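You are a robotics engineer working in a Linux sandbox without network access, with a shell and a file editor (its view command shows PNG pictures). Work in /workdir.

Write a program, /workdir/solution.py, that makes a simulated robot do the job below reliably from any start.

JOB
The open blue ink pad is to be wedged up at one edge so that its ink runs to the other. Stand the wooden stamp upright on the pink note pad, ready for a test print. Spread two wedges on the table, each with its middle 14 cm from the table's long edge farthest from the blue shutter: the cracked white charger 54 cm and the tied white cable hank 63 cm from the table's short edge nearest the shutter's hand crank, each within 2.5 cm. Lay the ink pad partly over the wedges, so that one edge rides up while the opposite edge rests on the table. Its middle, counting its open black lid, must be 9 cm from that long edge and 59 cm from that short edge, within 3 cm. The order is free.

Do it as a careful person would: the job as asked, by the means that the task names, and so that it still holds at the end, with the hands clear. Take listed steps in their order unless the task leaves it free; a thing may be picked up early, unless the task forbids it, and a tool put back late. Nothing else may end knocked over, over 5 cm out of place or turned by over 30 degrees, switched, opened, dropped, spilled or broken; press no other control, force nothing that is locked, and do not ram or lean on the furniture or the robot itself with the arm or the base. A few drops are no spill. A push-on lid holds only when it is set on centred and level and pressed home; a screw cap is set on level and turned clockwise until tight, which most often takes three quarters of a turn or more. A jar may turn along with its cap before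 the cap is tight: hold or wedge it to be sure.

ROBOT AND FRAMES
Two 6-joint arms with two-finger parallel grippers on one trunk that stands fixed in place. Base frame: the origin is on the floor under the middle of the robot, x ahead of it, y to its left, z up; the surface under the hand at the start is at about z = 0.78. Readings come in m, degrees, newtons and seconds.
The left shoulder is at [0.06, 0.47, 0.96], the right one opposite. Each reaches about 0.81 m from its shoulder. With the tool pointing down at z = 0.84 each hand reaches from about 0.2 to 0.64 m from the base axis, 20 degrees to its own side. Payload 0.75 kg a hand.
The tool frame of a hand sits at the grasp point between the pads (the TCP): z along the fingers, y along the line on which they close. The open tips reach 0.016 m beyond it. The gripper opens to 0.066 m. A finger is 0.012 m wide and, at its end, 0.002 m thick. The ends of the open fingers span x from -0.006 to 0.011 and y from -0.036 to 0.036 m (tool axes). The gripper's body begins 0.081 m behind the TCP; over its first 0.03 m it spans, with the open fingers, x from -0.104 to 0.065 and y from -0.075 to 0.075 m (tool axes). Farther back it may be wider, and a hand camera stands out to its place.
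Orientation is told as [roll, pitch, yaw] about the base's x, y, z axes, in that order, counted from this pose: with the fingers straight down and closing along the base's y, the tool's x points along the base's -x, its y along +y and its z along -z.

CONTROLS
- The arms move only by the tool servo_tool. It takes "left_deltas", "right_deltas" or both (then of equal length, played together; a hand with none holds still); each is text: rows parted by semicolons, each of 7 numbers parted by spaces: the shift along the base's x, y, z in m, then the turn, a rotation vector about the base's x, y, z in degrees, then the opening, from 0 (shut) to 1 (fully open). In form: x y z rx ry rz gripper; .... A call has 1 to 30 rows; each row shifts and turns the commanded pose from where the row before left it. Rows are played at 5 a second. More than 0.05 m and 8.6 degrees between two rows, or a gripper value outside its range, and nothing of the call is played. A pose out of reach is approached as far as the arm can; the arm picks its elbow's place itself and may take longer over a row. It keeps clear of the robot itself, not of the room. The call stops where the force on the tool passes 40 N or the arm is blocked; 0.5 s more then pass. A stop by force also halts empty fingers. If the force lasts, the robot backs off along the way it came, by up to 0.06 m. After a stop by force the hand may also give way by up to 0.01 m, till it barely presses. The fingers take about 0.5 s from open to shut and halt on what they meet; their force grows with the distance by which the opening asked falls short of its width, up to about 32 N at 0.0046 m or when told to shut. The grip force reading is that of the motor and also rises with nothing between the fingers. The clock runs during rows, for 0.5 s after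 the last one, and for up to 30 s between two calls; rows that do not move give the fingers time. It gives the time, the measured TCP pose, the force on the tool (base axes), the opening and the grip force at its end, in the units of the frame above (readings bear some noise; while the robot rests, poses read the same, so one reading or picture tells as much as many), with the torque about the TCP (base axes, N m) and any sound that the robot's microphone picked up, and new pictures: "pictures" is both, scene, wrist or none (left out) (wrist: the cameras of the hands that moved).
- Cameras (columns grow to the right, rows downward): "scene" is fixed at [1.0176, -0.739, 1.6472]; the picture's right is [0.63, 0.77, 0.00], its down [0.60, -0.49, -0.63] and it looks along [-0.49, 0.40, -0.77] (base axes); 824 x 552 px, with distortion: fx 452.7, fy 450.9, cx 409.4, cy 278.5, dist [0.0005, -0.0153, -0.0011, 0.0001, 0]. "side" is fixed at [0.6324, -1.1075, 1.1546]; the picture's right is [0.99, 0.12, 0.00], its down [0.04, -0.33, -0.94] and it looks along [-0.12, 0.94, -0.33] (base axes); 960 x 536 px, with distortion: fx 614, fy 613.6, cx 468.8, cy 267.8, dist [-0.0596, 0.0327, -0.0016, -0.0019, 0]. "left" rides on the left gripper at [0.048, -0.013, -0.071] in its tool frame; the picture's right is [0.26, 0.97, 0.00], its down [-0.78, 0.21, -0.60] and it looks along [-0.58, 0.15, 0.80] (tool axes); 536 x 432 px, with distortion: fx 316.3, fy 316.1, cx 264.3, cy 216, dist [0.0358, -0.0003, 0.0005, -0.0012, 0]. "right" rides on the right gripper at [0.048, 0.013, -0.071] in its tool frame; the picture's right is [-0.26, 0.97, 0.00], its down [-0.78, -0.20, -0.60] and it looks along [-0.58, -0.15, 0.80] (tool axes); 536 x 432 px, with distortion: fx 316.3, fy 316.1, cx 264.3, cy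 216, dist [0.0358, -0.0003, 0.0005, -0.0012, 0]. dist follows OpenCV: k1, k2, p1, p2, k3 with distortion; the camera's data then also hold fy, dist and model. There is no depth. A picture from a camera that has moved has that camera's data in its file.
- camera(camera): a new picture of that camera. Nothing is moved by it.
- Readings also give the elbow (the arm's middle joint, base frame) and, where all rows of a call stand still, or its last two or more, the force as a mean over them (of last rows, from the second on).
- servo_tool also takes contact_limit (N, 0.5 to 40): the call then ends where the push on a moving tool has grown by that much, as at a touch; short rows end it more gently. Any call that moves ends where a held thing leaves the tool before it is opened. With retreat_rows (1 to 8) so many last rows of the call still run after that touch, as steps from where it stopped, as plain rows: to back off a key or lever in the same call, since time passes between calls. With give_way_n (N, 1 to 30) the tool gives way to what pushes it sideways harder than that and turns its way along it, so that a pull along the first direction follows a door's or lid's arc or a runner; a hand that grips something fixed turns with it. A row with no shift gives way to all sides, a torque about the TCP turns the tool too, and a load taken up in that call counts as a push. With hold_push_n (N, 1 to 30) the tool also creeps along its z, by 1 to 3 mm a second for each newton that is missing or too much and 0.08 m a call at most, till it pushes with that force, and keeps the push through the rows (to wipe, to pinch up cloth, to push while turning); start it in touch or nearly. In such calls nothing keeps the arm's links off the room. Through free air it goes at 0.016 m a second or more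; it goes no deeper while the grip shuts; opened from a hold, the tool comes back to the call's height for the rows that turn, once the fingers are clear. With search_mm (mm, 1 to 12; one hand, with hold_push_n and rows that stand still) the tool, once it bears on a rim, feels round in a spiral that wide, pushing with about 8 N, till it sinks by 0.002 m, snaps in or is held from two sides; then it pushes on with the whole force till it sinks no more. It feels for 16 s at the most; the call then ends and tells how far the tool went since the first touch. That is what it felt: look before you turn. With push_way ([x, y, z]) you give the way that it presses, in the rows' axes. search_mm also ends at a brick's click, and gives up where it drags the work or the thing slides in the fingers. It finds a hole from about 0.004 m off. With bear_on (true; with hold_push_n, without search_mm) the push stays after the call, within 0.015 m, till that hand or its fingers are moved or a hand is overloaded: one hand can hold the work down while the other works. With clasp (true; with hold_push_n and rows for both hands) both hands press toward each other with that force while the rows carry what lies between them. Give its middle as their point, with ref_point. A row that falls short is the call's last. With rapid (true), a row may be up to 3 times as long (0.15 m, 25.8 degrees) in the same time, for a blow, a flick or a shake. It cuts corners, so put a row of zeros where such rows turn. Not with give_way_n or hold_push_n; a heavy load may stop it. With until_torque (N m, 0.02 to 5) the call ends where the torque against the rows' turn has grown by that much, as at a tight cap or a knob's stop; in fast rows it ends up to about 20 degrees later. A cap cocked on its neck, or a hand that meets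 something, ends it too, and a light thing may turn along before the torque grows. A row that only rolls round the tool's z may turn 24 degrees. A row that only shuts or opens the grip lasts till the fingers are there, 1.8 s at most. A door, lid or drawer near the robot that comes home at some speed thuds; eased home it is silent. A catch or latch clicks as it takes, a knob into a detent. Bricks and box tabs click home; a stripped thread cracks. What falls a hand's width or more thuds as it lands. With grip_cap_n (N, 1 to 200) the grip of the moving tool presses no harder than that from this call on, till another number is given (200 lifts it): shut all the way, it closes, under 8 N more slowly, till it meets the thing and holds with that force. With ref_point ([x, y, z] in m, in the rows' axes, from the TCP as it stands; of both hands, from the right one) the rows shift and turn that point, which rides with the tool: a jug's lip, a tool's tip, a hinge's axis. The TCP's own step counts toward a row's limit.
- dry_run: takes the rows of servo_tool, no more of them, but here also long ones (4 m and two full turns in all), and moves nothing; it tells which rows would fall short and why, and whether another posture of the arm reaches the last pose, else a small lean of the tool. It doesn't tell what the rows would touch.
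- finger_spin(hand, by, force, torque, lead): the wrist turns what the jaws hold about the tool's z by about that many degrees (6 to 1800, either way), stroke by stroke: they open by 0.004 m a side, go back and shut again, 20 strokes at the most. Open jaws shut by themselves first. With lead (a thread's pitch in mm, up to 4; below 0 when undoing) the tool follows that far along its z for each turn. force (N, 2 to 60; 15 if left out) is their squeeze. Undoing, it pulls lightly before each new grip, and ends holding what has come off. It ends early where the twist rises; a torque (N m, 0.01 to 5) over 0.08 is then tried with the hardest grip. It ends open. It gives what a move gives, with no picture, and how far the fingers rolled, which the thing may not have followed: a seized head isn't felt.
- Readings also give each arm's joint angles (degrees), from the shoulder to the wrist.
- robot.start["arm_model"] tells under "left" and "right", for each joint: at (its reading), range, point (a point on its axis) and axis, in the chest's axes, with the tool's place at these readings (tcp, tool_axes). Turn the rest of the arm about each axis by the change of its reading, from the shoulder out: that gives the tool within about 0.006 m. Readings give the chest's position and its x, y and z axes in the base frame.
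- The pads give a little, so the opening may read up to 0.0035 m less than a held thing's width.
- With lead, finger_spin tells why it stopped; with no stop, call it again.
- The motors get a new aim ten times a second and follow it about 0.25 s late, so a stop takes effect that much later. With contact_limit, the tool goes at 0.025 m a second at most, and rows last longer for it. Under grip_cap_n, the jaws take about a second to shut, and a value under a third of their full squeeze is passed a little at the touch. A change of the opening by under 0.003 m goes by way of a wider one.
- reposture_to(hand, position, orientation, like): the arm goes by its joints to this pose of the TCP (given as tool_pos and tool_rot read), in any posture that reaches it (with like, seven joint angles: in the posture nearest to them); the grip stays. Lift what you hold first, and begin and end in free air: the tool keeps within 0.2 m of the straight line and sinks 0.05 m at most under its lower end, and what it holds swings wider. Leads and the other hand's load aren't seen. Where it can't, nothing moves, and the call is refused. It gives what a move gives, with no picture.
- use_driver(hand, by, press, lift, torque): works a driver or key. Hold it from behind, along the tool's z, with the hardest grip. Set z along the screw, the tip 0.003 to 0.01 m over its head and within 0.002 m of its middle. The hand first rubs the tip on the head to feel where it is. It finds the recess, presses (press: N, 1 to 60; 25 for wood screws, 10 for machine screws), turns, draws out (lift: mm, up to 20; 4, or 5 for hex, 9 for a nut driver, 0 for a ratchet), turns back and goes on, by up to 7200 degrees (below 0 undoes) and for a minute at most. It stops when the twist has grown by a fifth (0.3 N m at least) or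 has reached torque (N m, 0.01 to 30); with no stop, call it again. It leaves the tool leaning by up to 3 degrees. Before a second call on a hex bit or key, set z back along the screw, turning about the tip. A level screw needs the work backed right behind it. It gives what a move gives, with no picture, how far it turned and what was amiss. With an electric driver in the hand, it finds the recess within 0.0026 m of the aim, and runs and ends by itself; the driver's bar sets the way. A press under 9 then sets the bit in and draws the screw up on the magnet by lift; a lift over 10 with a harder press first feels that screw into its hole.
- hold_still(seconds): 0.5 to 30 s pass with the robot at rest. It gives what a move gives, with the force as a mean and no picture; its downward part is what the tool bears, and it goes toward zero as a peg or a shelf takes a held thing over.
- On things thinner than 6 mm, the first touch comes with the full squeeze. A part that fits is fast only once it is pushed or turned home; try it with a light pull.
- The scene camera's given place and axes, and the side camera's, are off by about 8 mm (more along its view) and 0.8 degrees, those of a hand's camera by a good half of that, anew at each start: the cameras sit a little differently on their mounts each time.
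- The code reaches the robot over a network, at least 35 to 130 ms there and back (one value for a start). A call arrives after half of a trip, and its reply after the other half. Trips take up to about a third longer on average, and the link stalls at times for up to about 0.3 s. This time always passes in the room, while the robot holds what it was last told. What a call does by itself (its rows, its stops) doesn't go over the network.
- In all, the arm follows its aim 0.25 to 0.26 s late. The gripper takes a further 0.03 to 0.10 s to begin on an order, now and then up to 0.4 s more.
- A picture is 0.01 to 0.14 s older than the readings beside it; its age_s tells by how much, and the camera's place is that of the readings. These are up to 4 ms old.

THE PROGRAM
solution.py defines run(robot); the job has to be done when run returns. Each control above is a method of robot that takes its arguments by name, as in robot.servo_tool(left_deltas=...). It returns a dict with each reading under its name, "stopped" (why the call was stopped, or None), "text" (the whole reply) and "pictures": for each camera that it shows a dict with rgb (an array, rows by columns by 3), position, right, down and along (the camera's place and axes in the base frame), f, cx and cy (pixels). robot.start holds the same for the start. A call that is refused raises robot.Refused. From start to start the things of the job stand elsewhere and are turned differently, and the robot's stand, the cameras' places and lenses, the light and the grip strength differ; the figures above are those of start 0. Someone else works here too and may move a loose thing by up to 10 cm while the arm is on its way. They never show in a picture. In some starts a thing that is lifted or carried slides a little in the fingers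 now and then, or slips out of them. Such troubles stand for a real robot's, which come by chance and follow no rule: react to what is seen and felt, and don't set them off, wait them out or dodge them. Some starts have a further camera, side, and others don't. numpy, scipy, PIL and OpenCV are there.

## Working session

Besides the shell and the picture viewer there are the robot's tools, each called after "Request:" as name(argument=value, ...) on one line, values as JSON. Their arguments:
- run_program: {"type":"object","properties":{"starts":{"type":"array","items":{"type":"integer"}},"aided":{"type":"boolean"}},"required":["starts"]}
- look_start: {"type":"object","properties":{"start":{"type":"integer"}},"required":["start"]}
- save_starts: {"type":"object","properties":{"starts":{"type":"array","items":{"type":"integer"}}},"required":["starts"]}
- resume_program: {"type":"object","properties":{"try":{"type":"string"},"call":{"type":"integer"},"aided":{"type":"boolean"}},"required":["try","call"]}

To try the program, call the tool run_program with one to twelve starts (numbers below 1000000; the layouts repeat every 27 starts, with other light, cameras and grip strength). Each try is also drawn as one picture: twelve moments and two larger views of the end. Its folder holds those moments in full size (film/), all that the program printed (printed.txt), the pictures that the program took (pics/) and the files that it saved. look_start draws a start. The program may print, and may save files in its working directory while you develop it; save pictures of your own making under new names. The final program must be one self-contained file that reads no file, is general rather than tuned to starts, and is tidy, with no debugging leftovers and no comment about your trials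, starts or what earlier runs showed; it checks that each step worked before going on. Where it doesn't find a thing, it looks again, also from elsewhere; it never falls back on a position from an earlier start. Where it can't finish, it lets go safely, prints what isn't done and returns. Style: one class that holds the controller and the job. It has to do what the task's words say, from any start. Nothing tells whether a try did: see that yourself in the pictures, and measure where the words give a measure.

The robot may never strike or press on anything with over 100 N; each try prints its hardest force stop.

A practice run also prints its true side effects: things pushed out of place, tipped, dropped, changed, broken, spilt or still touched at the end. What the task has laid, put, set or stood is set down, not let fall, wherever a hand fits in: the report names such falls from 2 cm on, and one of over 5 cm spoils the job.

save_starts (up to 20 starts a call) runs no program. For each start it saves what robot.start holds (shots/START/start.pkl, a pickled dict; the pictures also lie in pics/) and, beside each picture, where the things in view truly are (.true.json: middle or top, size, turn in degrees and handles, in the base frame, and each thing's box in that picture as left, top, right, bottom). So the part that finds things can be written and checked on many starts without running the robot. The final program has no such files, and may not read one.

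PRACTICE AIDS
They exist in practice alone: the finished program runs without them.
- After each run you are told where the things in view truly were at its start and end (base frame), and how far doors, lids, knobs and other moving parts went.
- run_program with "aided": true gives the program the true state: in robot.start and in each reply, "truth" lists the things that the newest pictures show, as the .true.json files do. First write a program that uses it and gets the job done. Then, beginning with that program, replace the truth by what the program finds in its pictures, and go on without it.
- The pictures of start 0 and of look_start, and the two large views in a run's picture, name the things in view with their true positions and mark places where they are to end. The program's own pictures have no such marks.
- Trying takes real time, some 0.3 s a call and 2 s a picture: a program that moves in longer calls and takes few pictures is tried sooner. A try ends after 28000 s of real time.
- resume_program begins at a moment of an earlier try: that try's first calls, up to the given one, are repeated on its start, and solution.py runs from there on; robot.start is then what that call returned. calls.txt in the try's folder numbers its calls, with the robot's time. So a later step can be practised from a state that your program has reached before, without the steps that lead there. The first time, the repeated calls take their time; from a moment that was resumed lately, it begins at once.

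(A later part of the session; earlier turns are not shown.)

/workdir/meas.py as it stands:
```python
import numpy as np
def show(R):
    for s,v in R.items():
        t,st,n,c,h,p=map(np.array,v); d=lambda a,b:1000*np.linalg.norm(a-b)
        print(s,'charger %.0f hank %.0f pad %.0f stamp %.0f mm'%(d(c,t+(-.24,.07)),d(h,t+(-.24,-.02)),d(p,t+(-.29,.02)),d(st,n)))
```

Request:
run_program(starts=[120,121,122,123,124,125,126])

```text
start 120: the program ran to its end; ended at 314 s after 123 calls; force stops 0; side effects: none; picture: runs/039_start120/film.png
truly, at the start (base frame, m): rubber stamp middle [0.518, -0.332, 0.819], turned -27.0 degrees; sticky notes middle [0.364, -0.378, 0.785], turned 121.0 degrees; cracked wall charger middle [0.401, -0.144, 0.793], turned -118.0 degrees; packing table top [0.63, 0.05, 0.78], turned -90.0 degrees; tied cable hank middle [0.539, -0.122, 0.788], turned -90.0 degrees; ink pad middle [0.373, 0.235, 0.849], turned 0.0 degrees; flap of the unsealed speaker box middle [0.371, 0.185, 0.812], turned to 0.0 degrees (shut 0.0, open 70.0); unsealed speaker box middle [0.371, 0.25, 0.811], turned 0.0 degrees; seal label middle [0.657, -0.232, 0.899], turned 94.0 degrees; seal end of the loosely sealed speaker box middle [0.657, -0.321, 0.907], turned to 22.0 degrees (shut 0.0, open 90.0); seal end of the sealed speaker box marked f middle [0.661, -0.232, 0.903], turned to 90.0 degrees (shut 0.0, open 90.0); seal label middle [0.655, -0.321, 0.899], turned 95.0 degrees; flap of the sealed speaker box marked f middle [0.658, -0.231, 0.874], turned to -0.0 degrees (shut 0.0, open 70.0); flap of the loosely sealed speaker box middle [0.657, -0.322, 0.874], turned to -0.0 degrees (shut 0.0, open 70.0); seal label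 middle [0.657, -0.229, 0.837], turned 97.0 degrees; seal label middle [0.657, -0.319, 0.837], turned 96.0 degrees
truly, at the end (base frame, m): rubber stamp middle [0.363, -0.379, 0.829], turned -58.0 degrees; sticky notes middle [0.364, -0.378, 0.785], turned 121.0 degrees; cracked wall charger middle [0.395, 0.124, 0.793], turned -175.0 degrees; packing table top [0.63, 0.05, 0.78], turned -90.0 degrees; tied cable hank middle [0.383, 0.032, 0.788], turned -84.0 degrees; ink pad middle [0.337, 0.072, 0.803], turned 9.0 degrees; unsealed speaker box middle [0.371, 0.25, 0.811], turned 0.0 degrees; flap of the unsealed speaker box middle [0.371, 0.185, 0.812], turned to 0.0 degrees (shut 0.0, open 70.0); seal end of the loosely sealed speaker box middle [0.657, -0.321, 0.907], turned to 22.0 degrees (shut 0.0, open 90.0); seal label middle [0.655, -0.321, 0.899], turned 95.0 degrees
truly, parts that move: flap of the unsealed speaker box turns from 0 (shut) to 70 (open) degrees: 0 at the start, 0 to 0 on the way, 0 at the end; seal end of the loosely sealed speaker box turns from 0 (shut) to 90 (open) degrees: 22 at the start, 22 to 22 on the way, 22 at the end; seal end of the sealed speaker box marked f turns from 0 (shut) to 90 (open) degrees: 90 at the start, 90 to 90 on the way, 90 at the end; flap of the sealed speaker box marked f turns from 0 (shut) to 70 (open) degrees: -0 at the start, -0 to -0 on the way, -0 at the end; flap of the loosely sealed speaker box turns from 0 (shut) to 70 (open) degrees: -0 at the start, -0 to -0 on the way, -0 at the end; flap of the sealed speaker box marked e turns from 0 (shut) to 70 (open) degrees: 0 at the start, 0 to 0 on the way, 0 at the end; flap of the sealed speaker box marked d turns from 0 (shut) to 70 (open) degrees: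 0 at the start, 0 to 0 on the way, 0 at the end; curled stray label end turns from 0 (shut) to 90 (open) degrees: -64 at the start, -64 to -64 on the way, -64 at the end
Looking again, because the hank has left the fingers.
The job is done.

start 121: the program ran to its end; ended at 237 s after 95 calls; force stops 0; side effects: none; picture: runs/039_start121/film.png
truly, at the start (base frame, m): rubber stamp middle [0.599, -0.317, 0.819], turned 96.0 degrees; sticky notes middle [0.373, -0.25, 0.785], turned 151.0 degrees; cracked wall charger middle [0.508, -0.09, 0.793], turned 113.0 degrees; packing table top [0.63, 0.0, 0.78], turned -90.0 degrees; tied cable hank middle [0.61, -0.037, 0.788], turned -90.0 degrees; ink pad middle [0.45, 0.243, 0.849], turned 0.0 degrees; flap of the unsealed speaker box middle [0.45, 0.178, 0.812], turned to 0.0 degrees (shut 0.0, open 70.0); unsealed speaker box middle [0.45, 0.243, 0.811], turned 0.0 degrees; curled stray label middle [0.588, 0.028, 0.78], turned 115.0 degrees; seal label middle [0.657, -0.282, 0.899], turned 94.0 degrees; curled stray label end middle [0.594, 0.031, 0.784], turned to -64.0 degrees (shut 0.0, open 90.0); seal end of the sealed speaker box marked f middle [0.661, -0.282, 0.903], turned to 90.0 degrees (shut 0.0, open 90.0); flap of the sealed speaker box marked f middle [0.658, -0.281, 0.874], turned to -0.0 degrees (shut 0.0, open 70.0); seal end of the loosely sealed speaker box middle [0.657, -0.371, 0.907], turned to 22.0 degrees (shut 0.0, open 90.0); seal label middle [0.655, -0.371, 0.899], turned 95.0 degrees; seal label middle [0.657, -0.279, 0.837], turned 97.0 degrees
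truly, at the end (base frame, m): rubber stamp middle [0.373, -0.249, 0.829], turned 150.0 degrees; sticky notes middle [0.373, -0.25, 0.785], turned 151.0 degrees; cracked wall charger middle [0.399, 0.069, 0.793], turned -176.0 degrees; packing table top [0.63, 0.0, 0.78], turned -90.0 degrees; tied cable hank middle [0.384, -0.019, 0.788], turned -85.0 degrees; ink pad middle [0.34, 0.023, 0.803], turned 7.0 degrees; unsealed speaker box middle [0.45, 0.243, 0.811], turned 0.0 degrees; flap of the unsealed speaker box middle [0.45, 0.178, 0.812], turned to 0.0 degrees (shut 0.0, open 70.0); seal end of the loosely sealed speaker box middle [0.657, -0.371, 0.907], turned to 22.0 degrees (shut 0.0, open 90.0); seal label middle [0.655, -0.371, 0.899], turned 95.0 degrees; seal label middle [0.657, -0.282, 0.899], turned 94.0 degrees; seal end of the sealed speaker box marked f middle [0.661, -0.282, 0.903], turned to 90.0 degrees (shut 0.0, open 90.0)
truly, parts that move: flap of the unsealed speaker box turns from 0 (shut) to 70 (open) degrees: 0 at the start, 0 to 0 on the way, 0 at the end; curled stray label end turns from 0 (shut) to 90 (open) degrees: -64 at the start, -64 to -64 on the way, -64 at the end; seal end of the sealed speaker box marked f turns from 0 (shut) to 90 (open) degrees: 90 at the start, 90 to 90 on the way, 90 at the end; flap of the sealed speaker box marked f turns from 0 (shut) to 70 (open) degrees: -0 at the start, -0 to -0 on the way, -0 at the end; seal end of the loosely sealed speaker box turns from 0 (shut) to 90 (open) degrees: 22 at the start, 22 to 22 on the way, 22 at the end; flap of the loosely sealed speaker box turns from 0 (shut) to 70 (open) degrees: -0 at the start, -0 to -0 on the way, -0 at the end; flap of the sealed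 speaker box marked d turns from 0 (shut) to 70 (open) degrees: 0 at the start, 0 to 0 on the way, 0 at the end; second strip of backing paper turns from 0 (shut) to 100 (open) degrees: -4 at the start, -4 to -4 on the way, -4 at the end
The job is done.

start 122: the program ran to its end; ended at 287 s after 114 calls; force stops 0; side effects: none; picture: runs/039_start122/film.png
truly, at the start (base frame, m): rubber stamp middle [0.492, -0.348, 0.819], turned 8.0 degrees; sticky notes middle [0.35, -0.3, 0.785], turned 167.0 degrees; cracked wall charger middle [0.473, -0.168, 0.793], turned 6.0 degrees; packing table top [0.58, 0.05, 0.78], turned -90.0 degrees; tied cable hank middle [0.369, -0.102, 0.788], turned -90.0 degrees; ink pad middle [0.439, 0.25, 0.849], turned 0.0 degrees; seal end of the loosely sealed speaker box middle [0.607, -0.321, 0.907], turned to 22.0 degrees (shut 0.0, open 90.0); seal label middle [0.605, -0.321, 0.899], turned 95.0 degrees; seal label middle [0.607, -0.232, 0.899], turned 94.0 degrees; seal end of the sealed speaker box marked f middle [0.611, -0.232, 0.903], turned to 90.0 degrees (shut 0.0, open 90.0); flap of the loosely sealed speaker box middle [0.607, -0.322, 0.874], turned to -0.0 degrees (shut 0.0, open 70.0); flap of the sealed speaker box marked f middle [0.608, -0.231, 0.874], turned to -0.0 degrees (shut 0.0, open 70.0); flap of the unsealed speaker box middle [0.439, 0.185, 0.812], turned to 0.0 degrees (shut 0.0, open 70.0); seal label middle [0.607, -0.319, 0.837], turned 96.0 degrees; seal label middle [0.607, -0.229, 0.837], turned 97.0 degrees; flap of the sealed speaker box marked e middle [0.608, -0.316, 0.812], turned to 0.0 degrees (shut 0.0, open 70.0)
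truly, at the end (base frame, m): rubber stamp middle [0.35, -0.301, 0.829], turned -13.0 degrees; sticky notes middle [0.35, -0.3, 0.785], turned 167.0 degrees; cracked wall charger middle [0.346, 0.124, 0.793], turned 5.0 degrees; packing table top [0.58, 0.05, 0.78], turned -90.0 degrees; tied cable hank middle [0.33, 0.033, 0.788], turned -83.0 degrees; ink pad middle [0.289, 0.073, 0.803], turned 6.0 degrees; unsealed speaker box middle [0.439, 0.25, 0.811], turned 0.0 degrees; flap of the unsealed speaker box middle [0.439, 0.185, 0.812], turned to 0.0 degrees (shut 0.0, open 70.0); seal end of the loosely sealed speaker box middle [0.607, -0.321, 0.907], turned to 22.0 degrees (shut 0.0, open 90.0); seal label middle [0.605, -0.321, 0.899], turned 95.0 degrees; seal label middle [0.607, -0.232, 0.899], turned 94.0 degrees; flap of the loosely sealed speaker box middle [0.607, -0.322, 0.874], turned to -0.0 degrees (shut 0.0, open 70.0); seal end of the sealed speaker box marked f middle [0.611, -0.232, 0.903], turned to 90.0 degrees (shut 0.0, open 90.0); flap of the sealed speaker box marked f middle [0.608, -0.231, 0.874], turned to -0.0 degrees (shut 0.0, open 70.0); seal label middle [0.607, -0.319, 0.837], turned 96.0 degrees; seal label middle [0.607, -0.229, 0.837], turned 97.0 degrees
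truly, parts that move: seal end of the loosely sealed speaker box turns from 0 (shut) to 90 (open) degrees: 22 at the start, 22 to 22 on the way, 22 at the end; seal end of the sealed speaker box marked f turns from 0 (shut) to 90 (open) degrees: 90 at the start, 90 to 90 on the way, 90 at the end; flap of the loosely sealed speaker box turns from 0 (shut) to 70 (open) degrees: -0 at the start, -0 to -0 on the way, -0 at the end; flap of the sealed speaker box marked f turns from 0 (shut) to 70 (open) degrees: -0 at the start, -0 to -0 on the way, -0 at the end; flap of the unsealed speaker box turns from 0 (shut) to 70 (open) degrees: 0 at the start, 0 to 0 on the way, 0 at the end; flap of the sealed speaker box marked e turns from 0 (shut) to 70 (open) degrees: 0 at the start, 0 to 0 on the way, 0 at the end; flap of the sealed speaker box marked d turns from 0 (shut) to 70 (open) degrees: 0 at the start, 0 to 0 on the way, 0 at the end; curled stray label end turns from 0 (shut) to 90 (open) degrees: -64 at the start, -64 to -64 on the way, -64 at the end
Looking again, because the fingers missed the hank.
The job is done.

start 123: the program ran to its end; ended at 253 s after 99 calls; force stops 0; side effects: none; picture: runs/039_start123/film.png
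truly, at the start (base frame, m): rubber stamp middle [0.513, -0.161, 0.819], turned -67.0 degrees; sticky notes middle [0.354, -0.339, 0.785], turned 18.0 degrees; cracked wall charger middle [0.6, -0.272, 0.793], turned -33.0 degrees; packing table top [0.68, 0.05, 0.78], turned -90.0 degrees; tied cable hank middle [0.541, -0.069, 0.788], turned -90.0 degrees; ink pad middle [0.423, 0.25, 0.849], turned 0.0 degrees; flap of the unsealed speaker box middle [0.423, 0.185, 0.812], turned to 0.0 degrees (shut 0.0, open 70.0); unsealed speaker box middle [0.423, 0.25, 0.811], turned 0.0 degrees; seal label middle [0.707, -0.232, 0.899], turned 94.0 degrees; seal end of the sealed speaker box marked f middle [0.711, -0.232, 0.903], turned to 90.0 degrees (shut 0.0, open 90.0); flap of the sealed speaker box marked f middle [0.708, -0.231, 0.874], turned to -0.0 degrees (shut 0.0, open 70.0); seal end of the loosely sealed speaker box middle [0.707, -0.321, 0.907], turned to 22.0 degrees (shut 0.0, open 90.0); seal label middle [0.705, -0.321, 0.899], turned 95.0 degrees; seal label middle [0.707, -0.229, 0.837], turned 97.0 degrees; flap of the loosely sealed speaker box middle [0.707, -0.322, 0.874], turned to -0.0 degrees (shut 0.0, open 70.0); flap of the sealed speaker box marked d middle [0.709, -0.23, 0.812], turned to 0.0 degrees (shut 0.0, open 70.0)
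truly, at the end (base frame, m): rubber stamp middle [0.355, -0.34, 0.829], turned -68.0 degrees; sticky notes middle [0.354, -0.339, 0.785], turned 18.0 degrees; cracked wall charger middle [0.451, 0.125, 0.793], turned -18.0 degrees; packing table top [0.68, 0.05, 0.78], turned -90.0 degrees; tied cable hank middle [0.431, 0.03, 0.788], turned -84.0 degrees; ink pad middle [0.386, 0.07, 0.802], turned 6.0 degrees; unsealed speaker box middle [0.423, 0.25, 0.811], turned 0.0 degrees; flap of the unsealed speaker box middle [0.423, 0.185, 0.812], turned to 0.0 degrees (shut 0.0, open 70.0)
truly, parts that move: flap of the unsealed speaker box turns from 0 (shut) to 70 (open) degrees: 0 at the start, 0 to 0 on the way, 0 at the end; seal end of the sealed speaker box marked f turns from 0 (shut) to 90 (open) degrees: 90 at the start, 90 to 90 on the way, 90 at the end; flap of the sealed speaker box marked f turns from 0 (shut) to 70 (open) degrees: -0 at the start, -0 to -0 on the way, -0 at the end; seal end of the loosely sealed speaker box turns from 0 (shut) to 90 (open) degrees: 22 at the start, 22 to 22 on the way, 22 at the end; flap of the loosely sealed speaker box turns from 0 (shut) to 70 (open) degrees: -0 at the start, -0 to -0 on the way, -0 at the end; flap of the sealed speaker box marked d turns from 0 (shut) to 70 (open) degrees: 0 at the start, 0 to 0 on the way, 0 at the end; curled stray label end turns from 0 (shut) to 90 (open) degrees: -64 at the start, -64 to -64 on the way, -64 at the end; second strip of backing paper turns from 0 (shut) to 100 (open) degrees: -4 at the start, -4 to -4 on the way, -4 at the end
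The job is done.

start 124: the program ran to its end; ended at 310 s after 127 calls; force stops 0; side effects: none; picture: runs/039_start124/film.png
truly, at the start (base frame, m): rubber stamp middle [0.602, -0.338, 0.819], turned -136.0 degrees; sticky notes middle [0.371, -0.383, 0.785], turned -83.0 degrees; cracked wall charger middle [0.352, -0.189, 0.793], turned -7.0 degrees; packing table top [0.63, 0.05, 0.78], turned -90.0 degrees; tied cable hank middle [0.548, -0.019, 0.788], turned -90.0 degrees; ink pad middle [0.413, 0.25, 0.849], turned 0.0 degrees; flap of the unsealed speaker box middle [0.413, 0.185, 0.812], turned to 0.0 degrees (shut 0.0, open 70.0); unsealed speaker box middle [0.413, 0.25, 0.811], turned 0.0 degrees; curled stray label middle [0.588, 0.078, 0.78], turned 115.0 degrees; curled stray label end middle [0.594, 0.081, 0.784], turned to -64.0 degrees (shut 0.0, open 90.0); label sheet middle [0.656, 0.125, 0.78], turned -83.0 degrees; second strip of backing paper middle [0.688, 0.129, 0.78], turned to -4.0 degrees (shut 0.0, open 100.0); end of the label in the sixth column of the first  middle [0.701, 0.125, 0.781], turned to -0.0 degrees (shut 0.0, open 90.0); end of the label in the fifth column of the first  middle [0.699, 0.138, 0.781], turned to -0.0 degrees (shut 0.0, open 90.0); end of the label in the fourth column of the first middle [0.697, 0.151, 0.781], turned to -0.0 degrees (shut 0.0, open 90.0); end of the label in the eighth column of the first middle [0.704, 0.098, 0.781], turned to -0.0 degrees (shut 0.0, open 90.0)
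truly, at the end (base frame, m): rubber stamp middle [0.373, -0.38, 0.829], turned -172.0 degrees; sticky notes middle [0.371, -0.383, 0.785], turned -83.0 degrees; cracked wall charger middle [0.397, 0.12, 0.793], turned -173.0 degrees; packing table top [0.63, 0.05, 0.78], turned -90.0 degrees; tied cable hank middle [0.383, 0.03, 0.788], turned -84.0 degrees; ink pad middle [0.339, 0.075, 0.803], turned 7.0 degrees; unsealed speaker box middle [0.413, 0.25, 0.811], turned 0.0 degrees; flap of the unsealed speaker box middle [0.413, 0.185, 0.812], turned to 0.0 degrees (shut 0.0, open 70.0); seal end of the loosely sealed speaker box middle [0.657, -0.321, 0.907], turned to 22.0 degrees (shut 0.0, open 90.0); seal label middle [0.655, -0.321, 0.899], turned 95.0 degrees
truly, parts that move: flap of the unsealed speaker box turns from 0 (shut) to 70 (open) degrees: 0 at the start, 0 to 0 on the way, 0 at the end; curled stray label end turns from 0 (shut) to 90 (open) degrees: -64 at the start, -64 to -64 on the way, -64 at the end; second strip of backing paper turns from 0 (shut) to 100 (open) degrees: -4 at the start, -4 to -4 on the way, -4 at the end; end of the label in the sixth column of the first  turns from 0 (shut) to 90 (open) degrees: -0 at the start, -0 to -0 on the way, -0 at the end; end of the label in the fifth column of the first  turns from 0 (shut) to 90 (open) degrees: -0 at the start, -0 to -0 on the way, -0 at the end; end of the label in the fourth column of the first turns from 0 (shut) to 90 (open) degrees: -0 at the start, -0 to -0 on the way, -0 at the end; end of the label in the eighth column of the first turns from 0 (shut) to 90 (open) degrees: -0 at the start, -0 to -0 on the way, -0 at the end; end of the label in the tenth column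 of the first  turns from 0 (shut) to 90 (open) degrees: -0 at the start, -0 to -0 on the way, -0 at the end
The job is done.

start 125: the program ran to its end; ended at 396 s after 152 calls; force stops 0; side effects: none; picture: runs/039_start125/film.png
truly, at the start (base frame, m): rubber stamp middle [0.61, -0.33, 0.819], turned 115.0 degrees; sticky notes middle [0.419, -0.154, 0.785], turned -78.0 degrees; cracked wall charger middle [0.553, -0.011, 0.793], turned -180.0 degrees; packing table top [0.63, 0.05, 0.78], turned -90.0 degrees; tied cable hank middle [0.49, 0.075, 0.788], turned -90.0 degrees; ink pad middle [0.45, 0.303, 0.849], turned 0.0 degrees; flap of the unsealed speaker box middle [0.45, 0.228, 0.812], turned to 0.0 degrees (shut 0.0, open 70.0); unsealed speaker box middle [0.45, 0.293, 0.811], turned 0.0 degrees; curled stray label middle [0.588, 0.078, 0.78], turned 115.0 degrees; curled stray label end middle [0.594, 0.081, 0.784], turned to -64.0 degrees (shut 0.0, open 90.0); label sheet middle [0.656, 0.125, 0.78], turned -83.0 degrees; end of the label in the first column of the first  middle [0.692, 0.192, 0.781], turned to -0.0 degrees (shut 0.0, open 90.0); second strip of backing paper middle [0.688, 0.129, 0.78], turned to -4.0 degrees (shut 0.0, open 100.0); end of the label in the second column of the first middle [0.694, 0.178, 0.781], turned to -0.0 degrees (shut 0.0, open 90.0); end of the label in the third column of the first  middle [0.695, 0.165, 0.781], turned to -0.0 degrees (shut 0.0, open 90.0); end of the label in the fourth column of the first middle [0.697, 0.151, 0.781], turned to -0.0 degrees (shut 0.0, open 90.0)
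truly, at the end (base frame, m): rubber stamp middle [0.421, -0.154, 0.829], turned -173.0 degrees; sticky notes middle [0.419, -0.154, 0.785], turned -78.0 degrees; cracked wall charger middle [0.396, 0.119, 0.793], turned -176.0 degrees; packing table top [0.63, 0.05, 0.78], turned -90.0 degrees; tied cable hank middle [0.381, 0.029, 0.788], turned -84.0 degrees; ink pad middle [0.337, 0.071, 0.803], turned 7.0 degrees; unsealed speaker box middle [0.45, 0.293, 0.811], turned 0.0 degrees; flap of the unsealed speaker box middle [0.45, 0.228, 0.812], turned to 0.0 degrees (shut 0.0, open 70.0); seal end of the loosely sealed speaker box middle [0.657, -0.321, 0.907], turned to 22.0 degrees (shut 0.0, open 90.0); seal label middle [0.655, -0.321, 0.899], turned 95.0 degrees; flap of the loosely sealed speaker box middle [0.657, -0.322, 0.874], turned to -0.0 degrees (shut 0.0, open 70.0); seal label middle [0.657, -0.232, 0.899], turned 94.0 degrees; seal end of the sealed speaker box marked f middle [0.661, -0.232, 0.903], turned to 90.0 degrees (shut 0.0, open 90.0)
truly, parts that move: flap of the unsealed speaker box turns from 0 (shut) to 70 (open) degrees: 0 at the start, 0 to 0 on the way, 0 at the end; curled stray label end turns from 0 (shut) to 90 (open) degrees: -64 at the start, -64 to -64 on the way, -64 at the end; end of the label in the first column of the first  turns from 0 (shut) to 90 (open) degrees: -0 at the start, -0 to -0 on the way, -0 at the end; second strip of backing paper turns from 0 (shut) to 100 (open) degrees: -4 at the start, -4 to -4 on the way, -4 at the end; end of the label in the second column of the first turns from 0 (shut) to 90 (open) degrees: -0 at the start, -0 to -0 on the way, -0 at the end; end of the label in the third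 column of the first  turns from 0 (shut) to 90 (open) degrees: -0 at the start, -0 to -0 on the way, -0 at the end; end of the label in the fourth column of the first turns from 0 (shut) to 90 (open) degrees: -0 at the start, -0 to -0 on the way, -0 at the end; seal end of the loosely sealed speaker box turns from 0 (shut) to 90 (open) degrees: 22 at the start, 22 to 22 on the way, 22 at the end
Looking again, because the charger has moved.
Looking again, because the hank has left the fingers.
Looking again, because the left arm stopped: stopped in row 11 (left hand): the held thing left the tool; the commanded pose is now the measured one.
The job is done.

start 126: the program ran to its end; ended at 290 s after 113 calls; force stops 0; side effects: none; picture: runs/039_start126/film.png
truly, at the start (base frame, m): rubber stamp middle [0.555, -0.351, 0.819], turned -124.0 degrees; sticky notes middle [0.402, -0.332, 0.785], turned -28.0 degrees; cracked wall charger middle [0.652, -0.152, 0.793], turned -142.0 degrees; packing table top [0.63, -0.05, 0.78], turned -90.0 degrees; tied cable hank middle [0.511, 0.081, 0.788], turned -90.0 degrees; ink pad middle [0.45, 0.258, 0.849], turned 0.0 degrees; flap of the unsealed speaker box middle [0.45, 0.193, 0.812], turned to 0.0 degrees (shut 0.0, open 70.0); unsealed speaker box middle [0.45, 0.258, 0.811], turned 0.0 degrees; seal label middle [0.657, -0.332, 0.899], turned 94.0 degrees; seal end of the sealed speaker box marked f middle [0.661, -0.332, 0.903], turned to 90.0 degrees (shut 0.0, open 90.0); flap of the sealed speaker box marked f middle [0.658, -0.331, 0.874], turned to -0.0 degrees (shut 0.0, open 70.0); seal label middle [0.657, -0.329, 0.837], turned 97.0 degrees; curled stray label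 middle [0.588, -0.022, 0.78], turned 115.0 degrees; curled stray label end middle [0.594, -0.019, 0.784], turned to -64.0 degrees (shut 0.0, open 90.0); flap of the sealed speaker box marked d middle [0.659, -0.33, 0.812], turned to 0.0 degrees (shut 0.0, open 70.0); flap of the loosely sealed speaker box middle [0.657, -0.422, 0.874], turned to -0.0 degrees (shut 0.0, open 70.0)
truly, at the end (base frame, m): rubber stamp middle [0.402, -0.334, 0.829], turned -117.0 degrees; sticky notes middle [0.402, -0.332, 0.785], turned -28.0 degrees; cracked wall charger middle [0.395, 0.019, 0.793], turned -84.0 degrees; packing table top [0.63, -0.05, 0.78], turned -90.0 degrees; tied cable hank middle [0.383, -0.074, 0.788], turned -96.0 degrees; ink pad middle [0.341, -0.026, 0.803], turned 5.0 degrees; unsealed speaker box middle [0.45, 0.258, 0.811], turned 0.0 degrees; flap of the unsealed speaker box middle [0.45, 0.193, 0.812], turned to -0.0 degrees (shut 0.0, open 70.0); seal label middle [0.657, -0.332, 0.899], turned 94.0 degrees; seal end of the sealed speaker box marked f middle [0.661, -0.332, 0.903], turned to 90.0 degrees (shut 0.0, open 90.0)
truly, parts that move: flap of the unsealed speaker box turns from 0 (shut) to 70 (open) degrees: 0 at the start, 0 to 0 on the way, -0 at the end; seal end of the sealed speaker box marked f turns from 0 (shut) to 90 (open) degrees: 90 at the start, 90 to 90 on the way, 90 at the end; flap of the sealed speaker box marked f turns from 0 (shut) to 70 (open) degrees: -0 at the start, -0 to -0 on the way, -0 at the end; curled stray label end turns from 0 (shut) to 90 (open) degrees: -64 at the start, -64 to -64 on the way, -64 at the end; flap of the sealed speaker box marked d turns from 0 (shut) to 70 (open) degrees: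 0 at the start, 0 to 0 on the way, 0 at the end; flap of the loosely sealed speaker box turns from 0 (shut) to 70 (open) degrees: -0 at the start, -0 to -0 on the way, -0 at the end; second strip of backing paper turns from 0 (shut) to 100 (open) degrees: -4 at the start, -4 to -4 on the way, -4 at the end; end of the label in the sixth column of the first  turns from 0 (shut) to 90 (open) degrees: -0 at the start, -0 to -0 on the way, -0 at the end
Looking again, because the charger has moved.
The job is done.
```

```bash
cd /workdir && python3 - <<'EOF'
from meas import show
show({120:((.63,.05),(.363,-.379),(.364,-.378),(.395,.124),(.383,.032),(.337,.072)),
121:((.63,0),(.373,-.249),(.373,-.25),(.399,.069),(.384,-.019),(.34,.023)),
122:((.58,.05),(.35,-.301),(.35,-.3),(.346,.124),(.33,.033),(.289,.073)),
123:((.68,.05),(.355,-.34),(.354,-.339),(.451,.125),(.431,.03),(.386,.07)),
124:((.63,.05),(.373,-.38),(.371,-.383),(.397,.12),(.383,.03),(.339,.075)),
125:((.63,.05),(.421,-.154),(.419,-.154),(.396,.119),(.381,.029),(.337,.071)),
126:((.63,-.05),(.402,-.334),(.402,-.332),(.395,.019),(.383,-.074),(.341,-.026))})
import cv2,glob,numpy as np,os
ims=[]
for s in range(112,127):
    f=sorted(x for x in glob.glob(f'runs/03[89]_start{s}/pics/*.png') if 'scene' not in x and 'side' not in x)[-1]
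    im=cv2.imread(f); im=(im*(110/im.mean())).clip(0,255).astype(np.uint8)
    cv2.putText(im,f'{s}',(5,26),0,.9,(0,0,255),2); ims.append(cv2.resize(im,None,fx=.6,fy=.6))
cv2.imwrite('v/ends2.png',np.vstack([np.hstack(ims[i:i+5]) for i in (0,5,10)]))
EOF
cmp solution.py runs/039_start126/solution.py && echo same-file; grep -c "^class " solution.py; grep -n -i "truth\|pickle\|open(\|DEV\b" solution.py
for k in "left the" "missed" "has moved" "passed its limit"; do echo "$k: $(cat runs/03[789]_start1??/printed.txt | grep -c "$k") times in $(grep -l "$k" runs/03[789]_start1??/printed.txt | wc -l) tries"; done
```

```text
120 charger 6 hank 7 pad 4 stamp 1 mm
121 charger 9 hank 6 pad 3 stamp 1 mm
122 charger 7 hank 10 pad 3 stamp 1 mm
123 charger 12 hank 9 pad 4 stamp 1 mm
124 charger 7 hank 7 pad 5 stamp 4 mm
125 charger 6 hank 9 pad 3 stamp 2 mm
126 charger 5 hank 8 pad 4 stamp 2 mm
same-file
1
left the: 9 times in 7 tries
missed: 1 times in 1 tries
has moved: 3 times in 3 tries
passed its limit: 1 times in 1 tries
```

View /workdir/v/ends2.png

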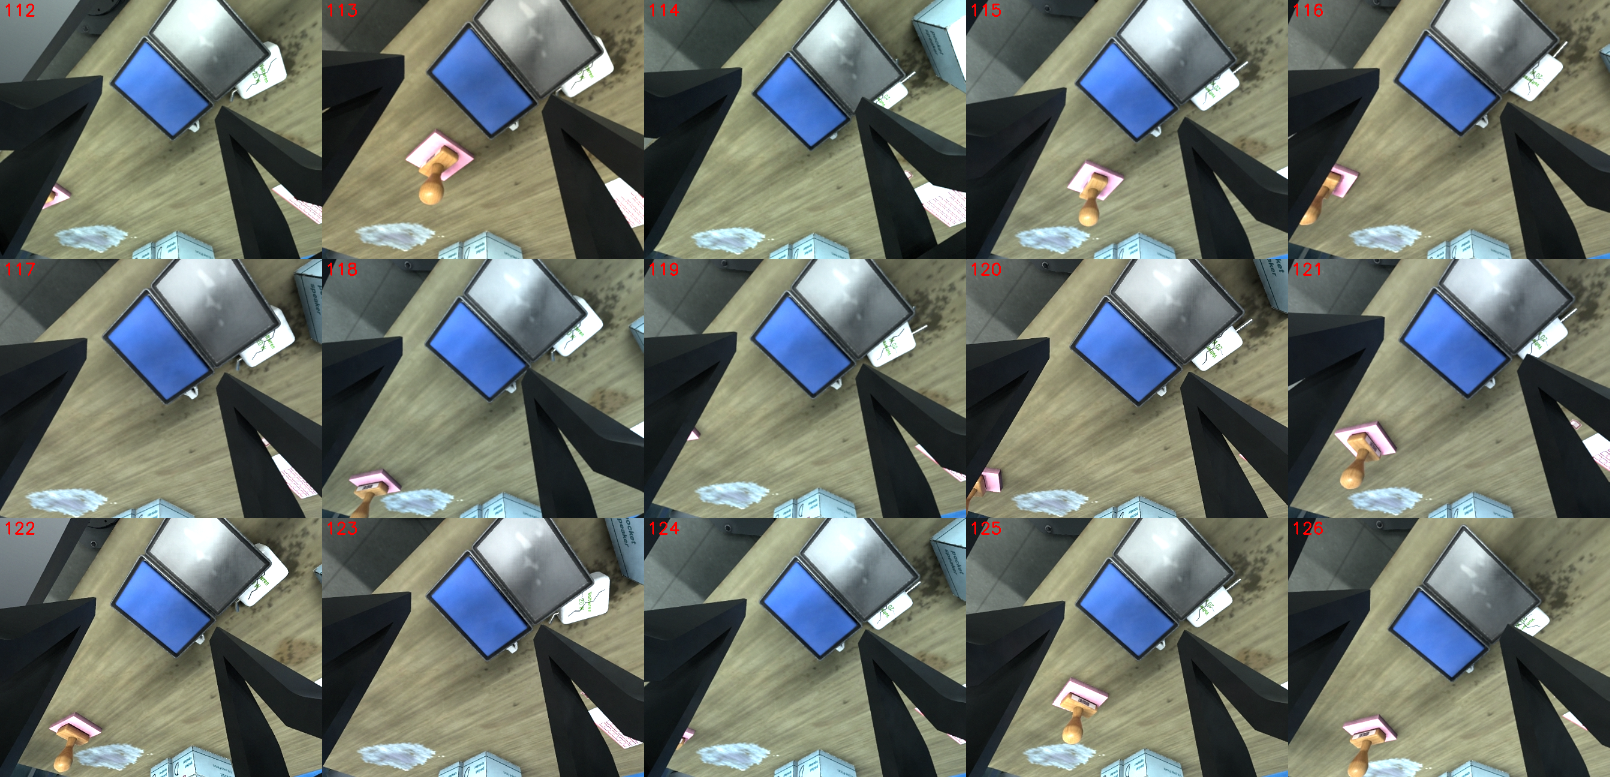

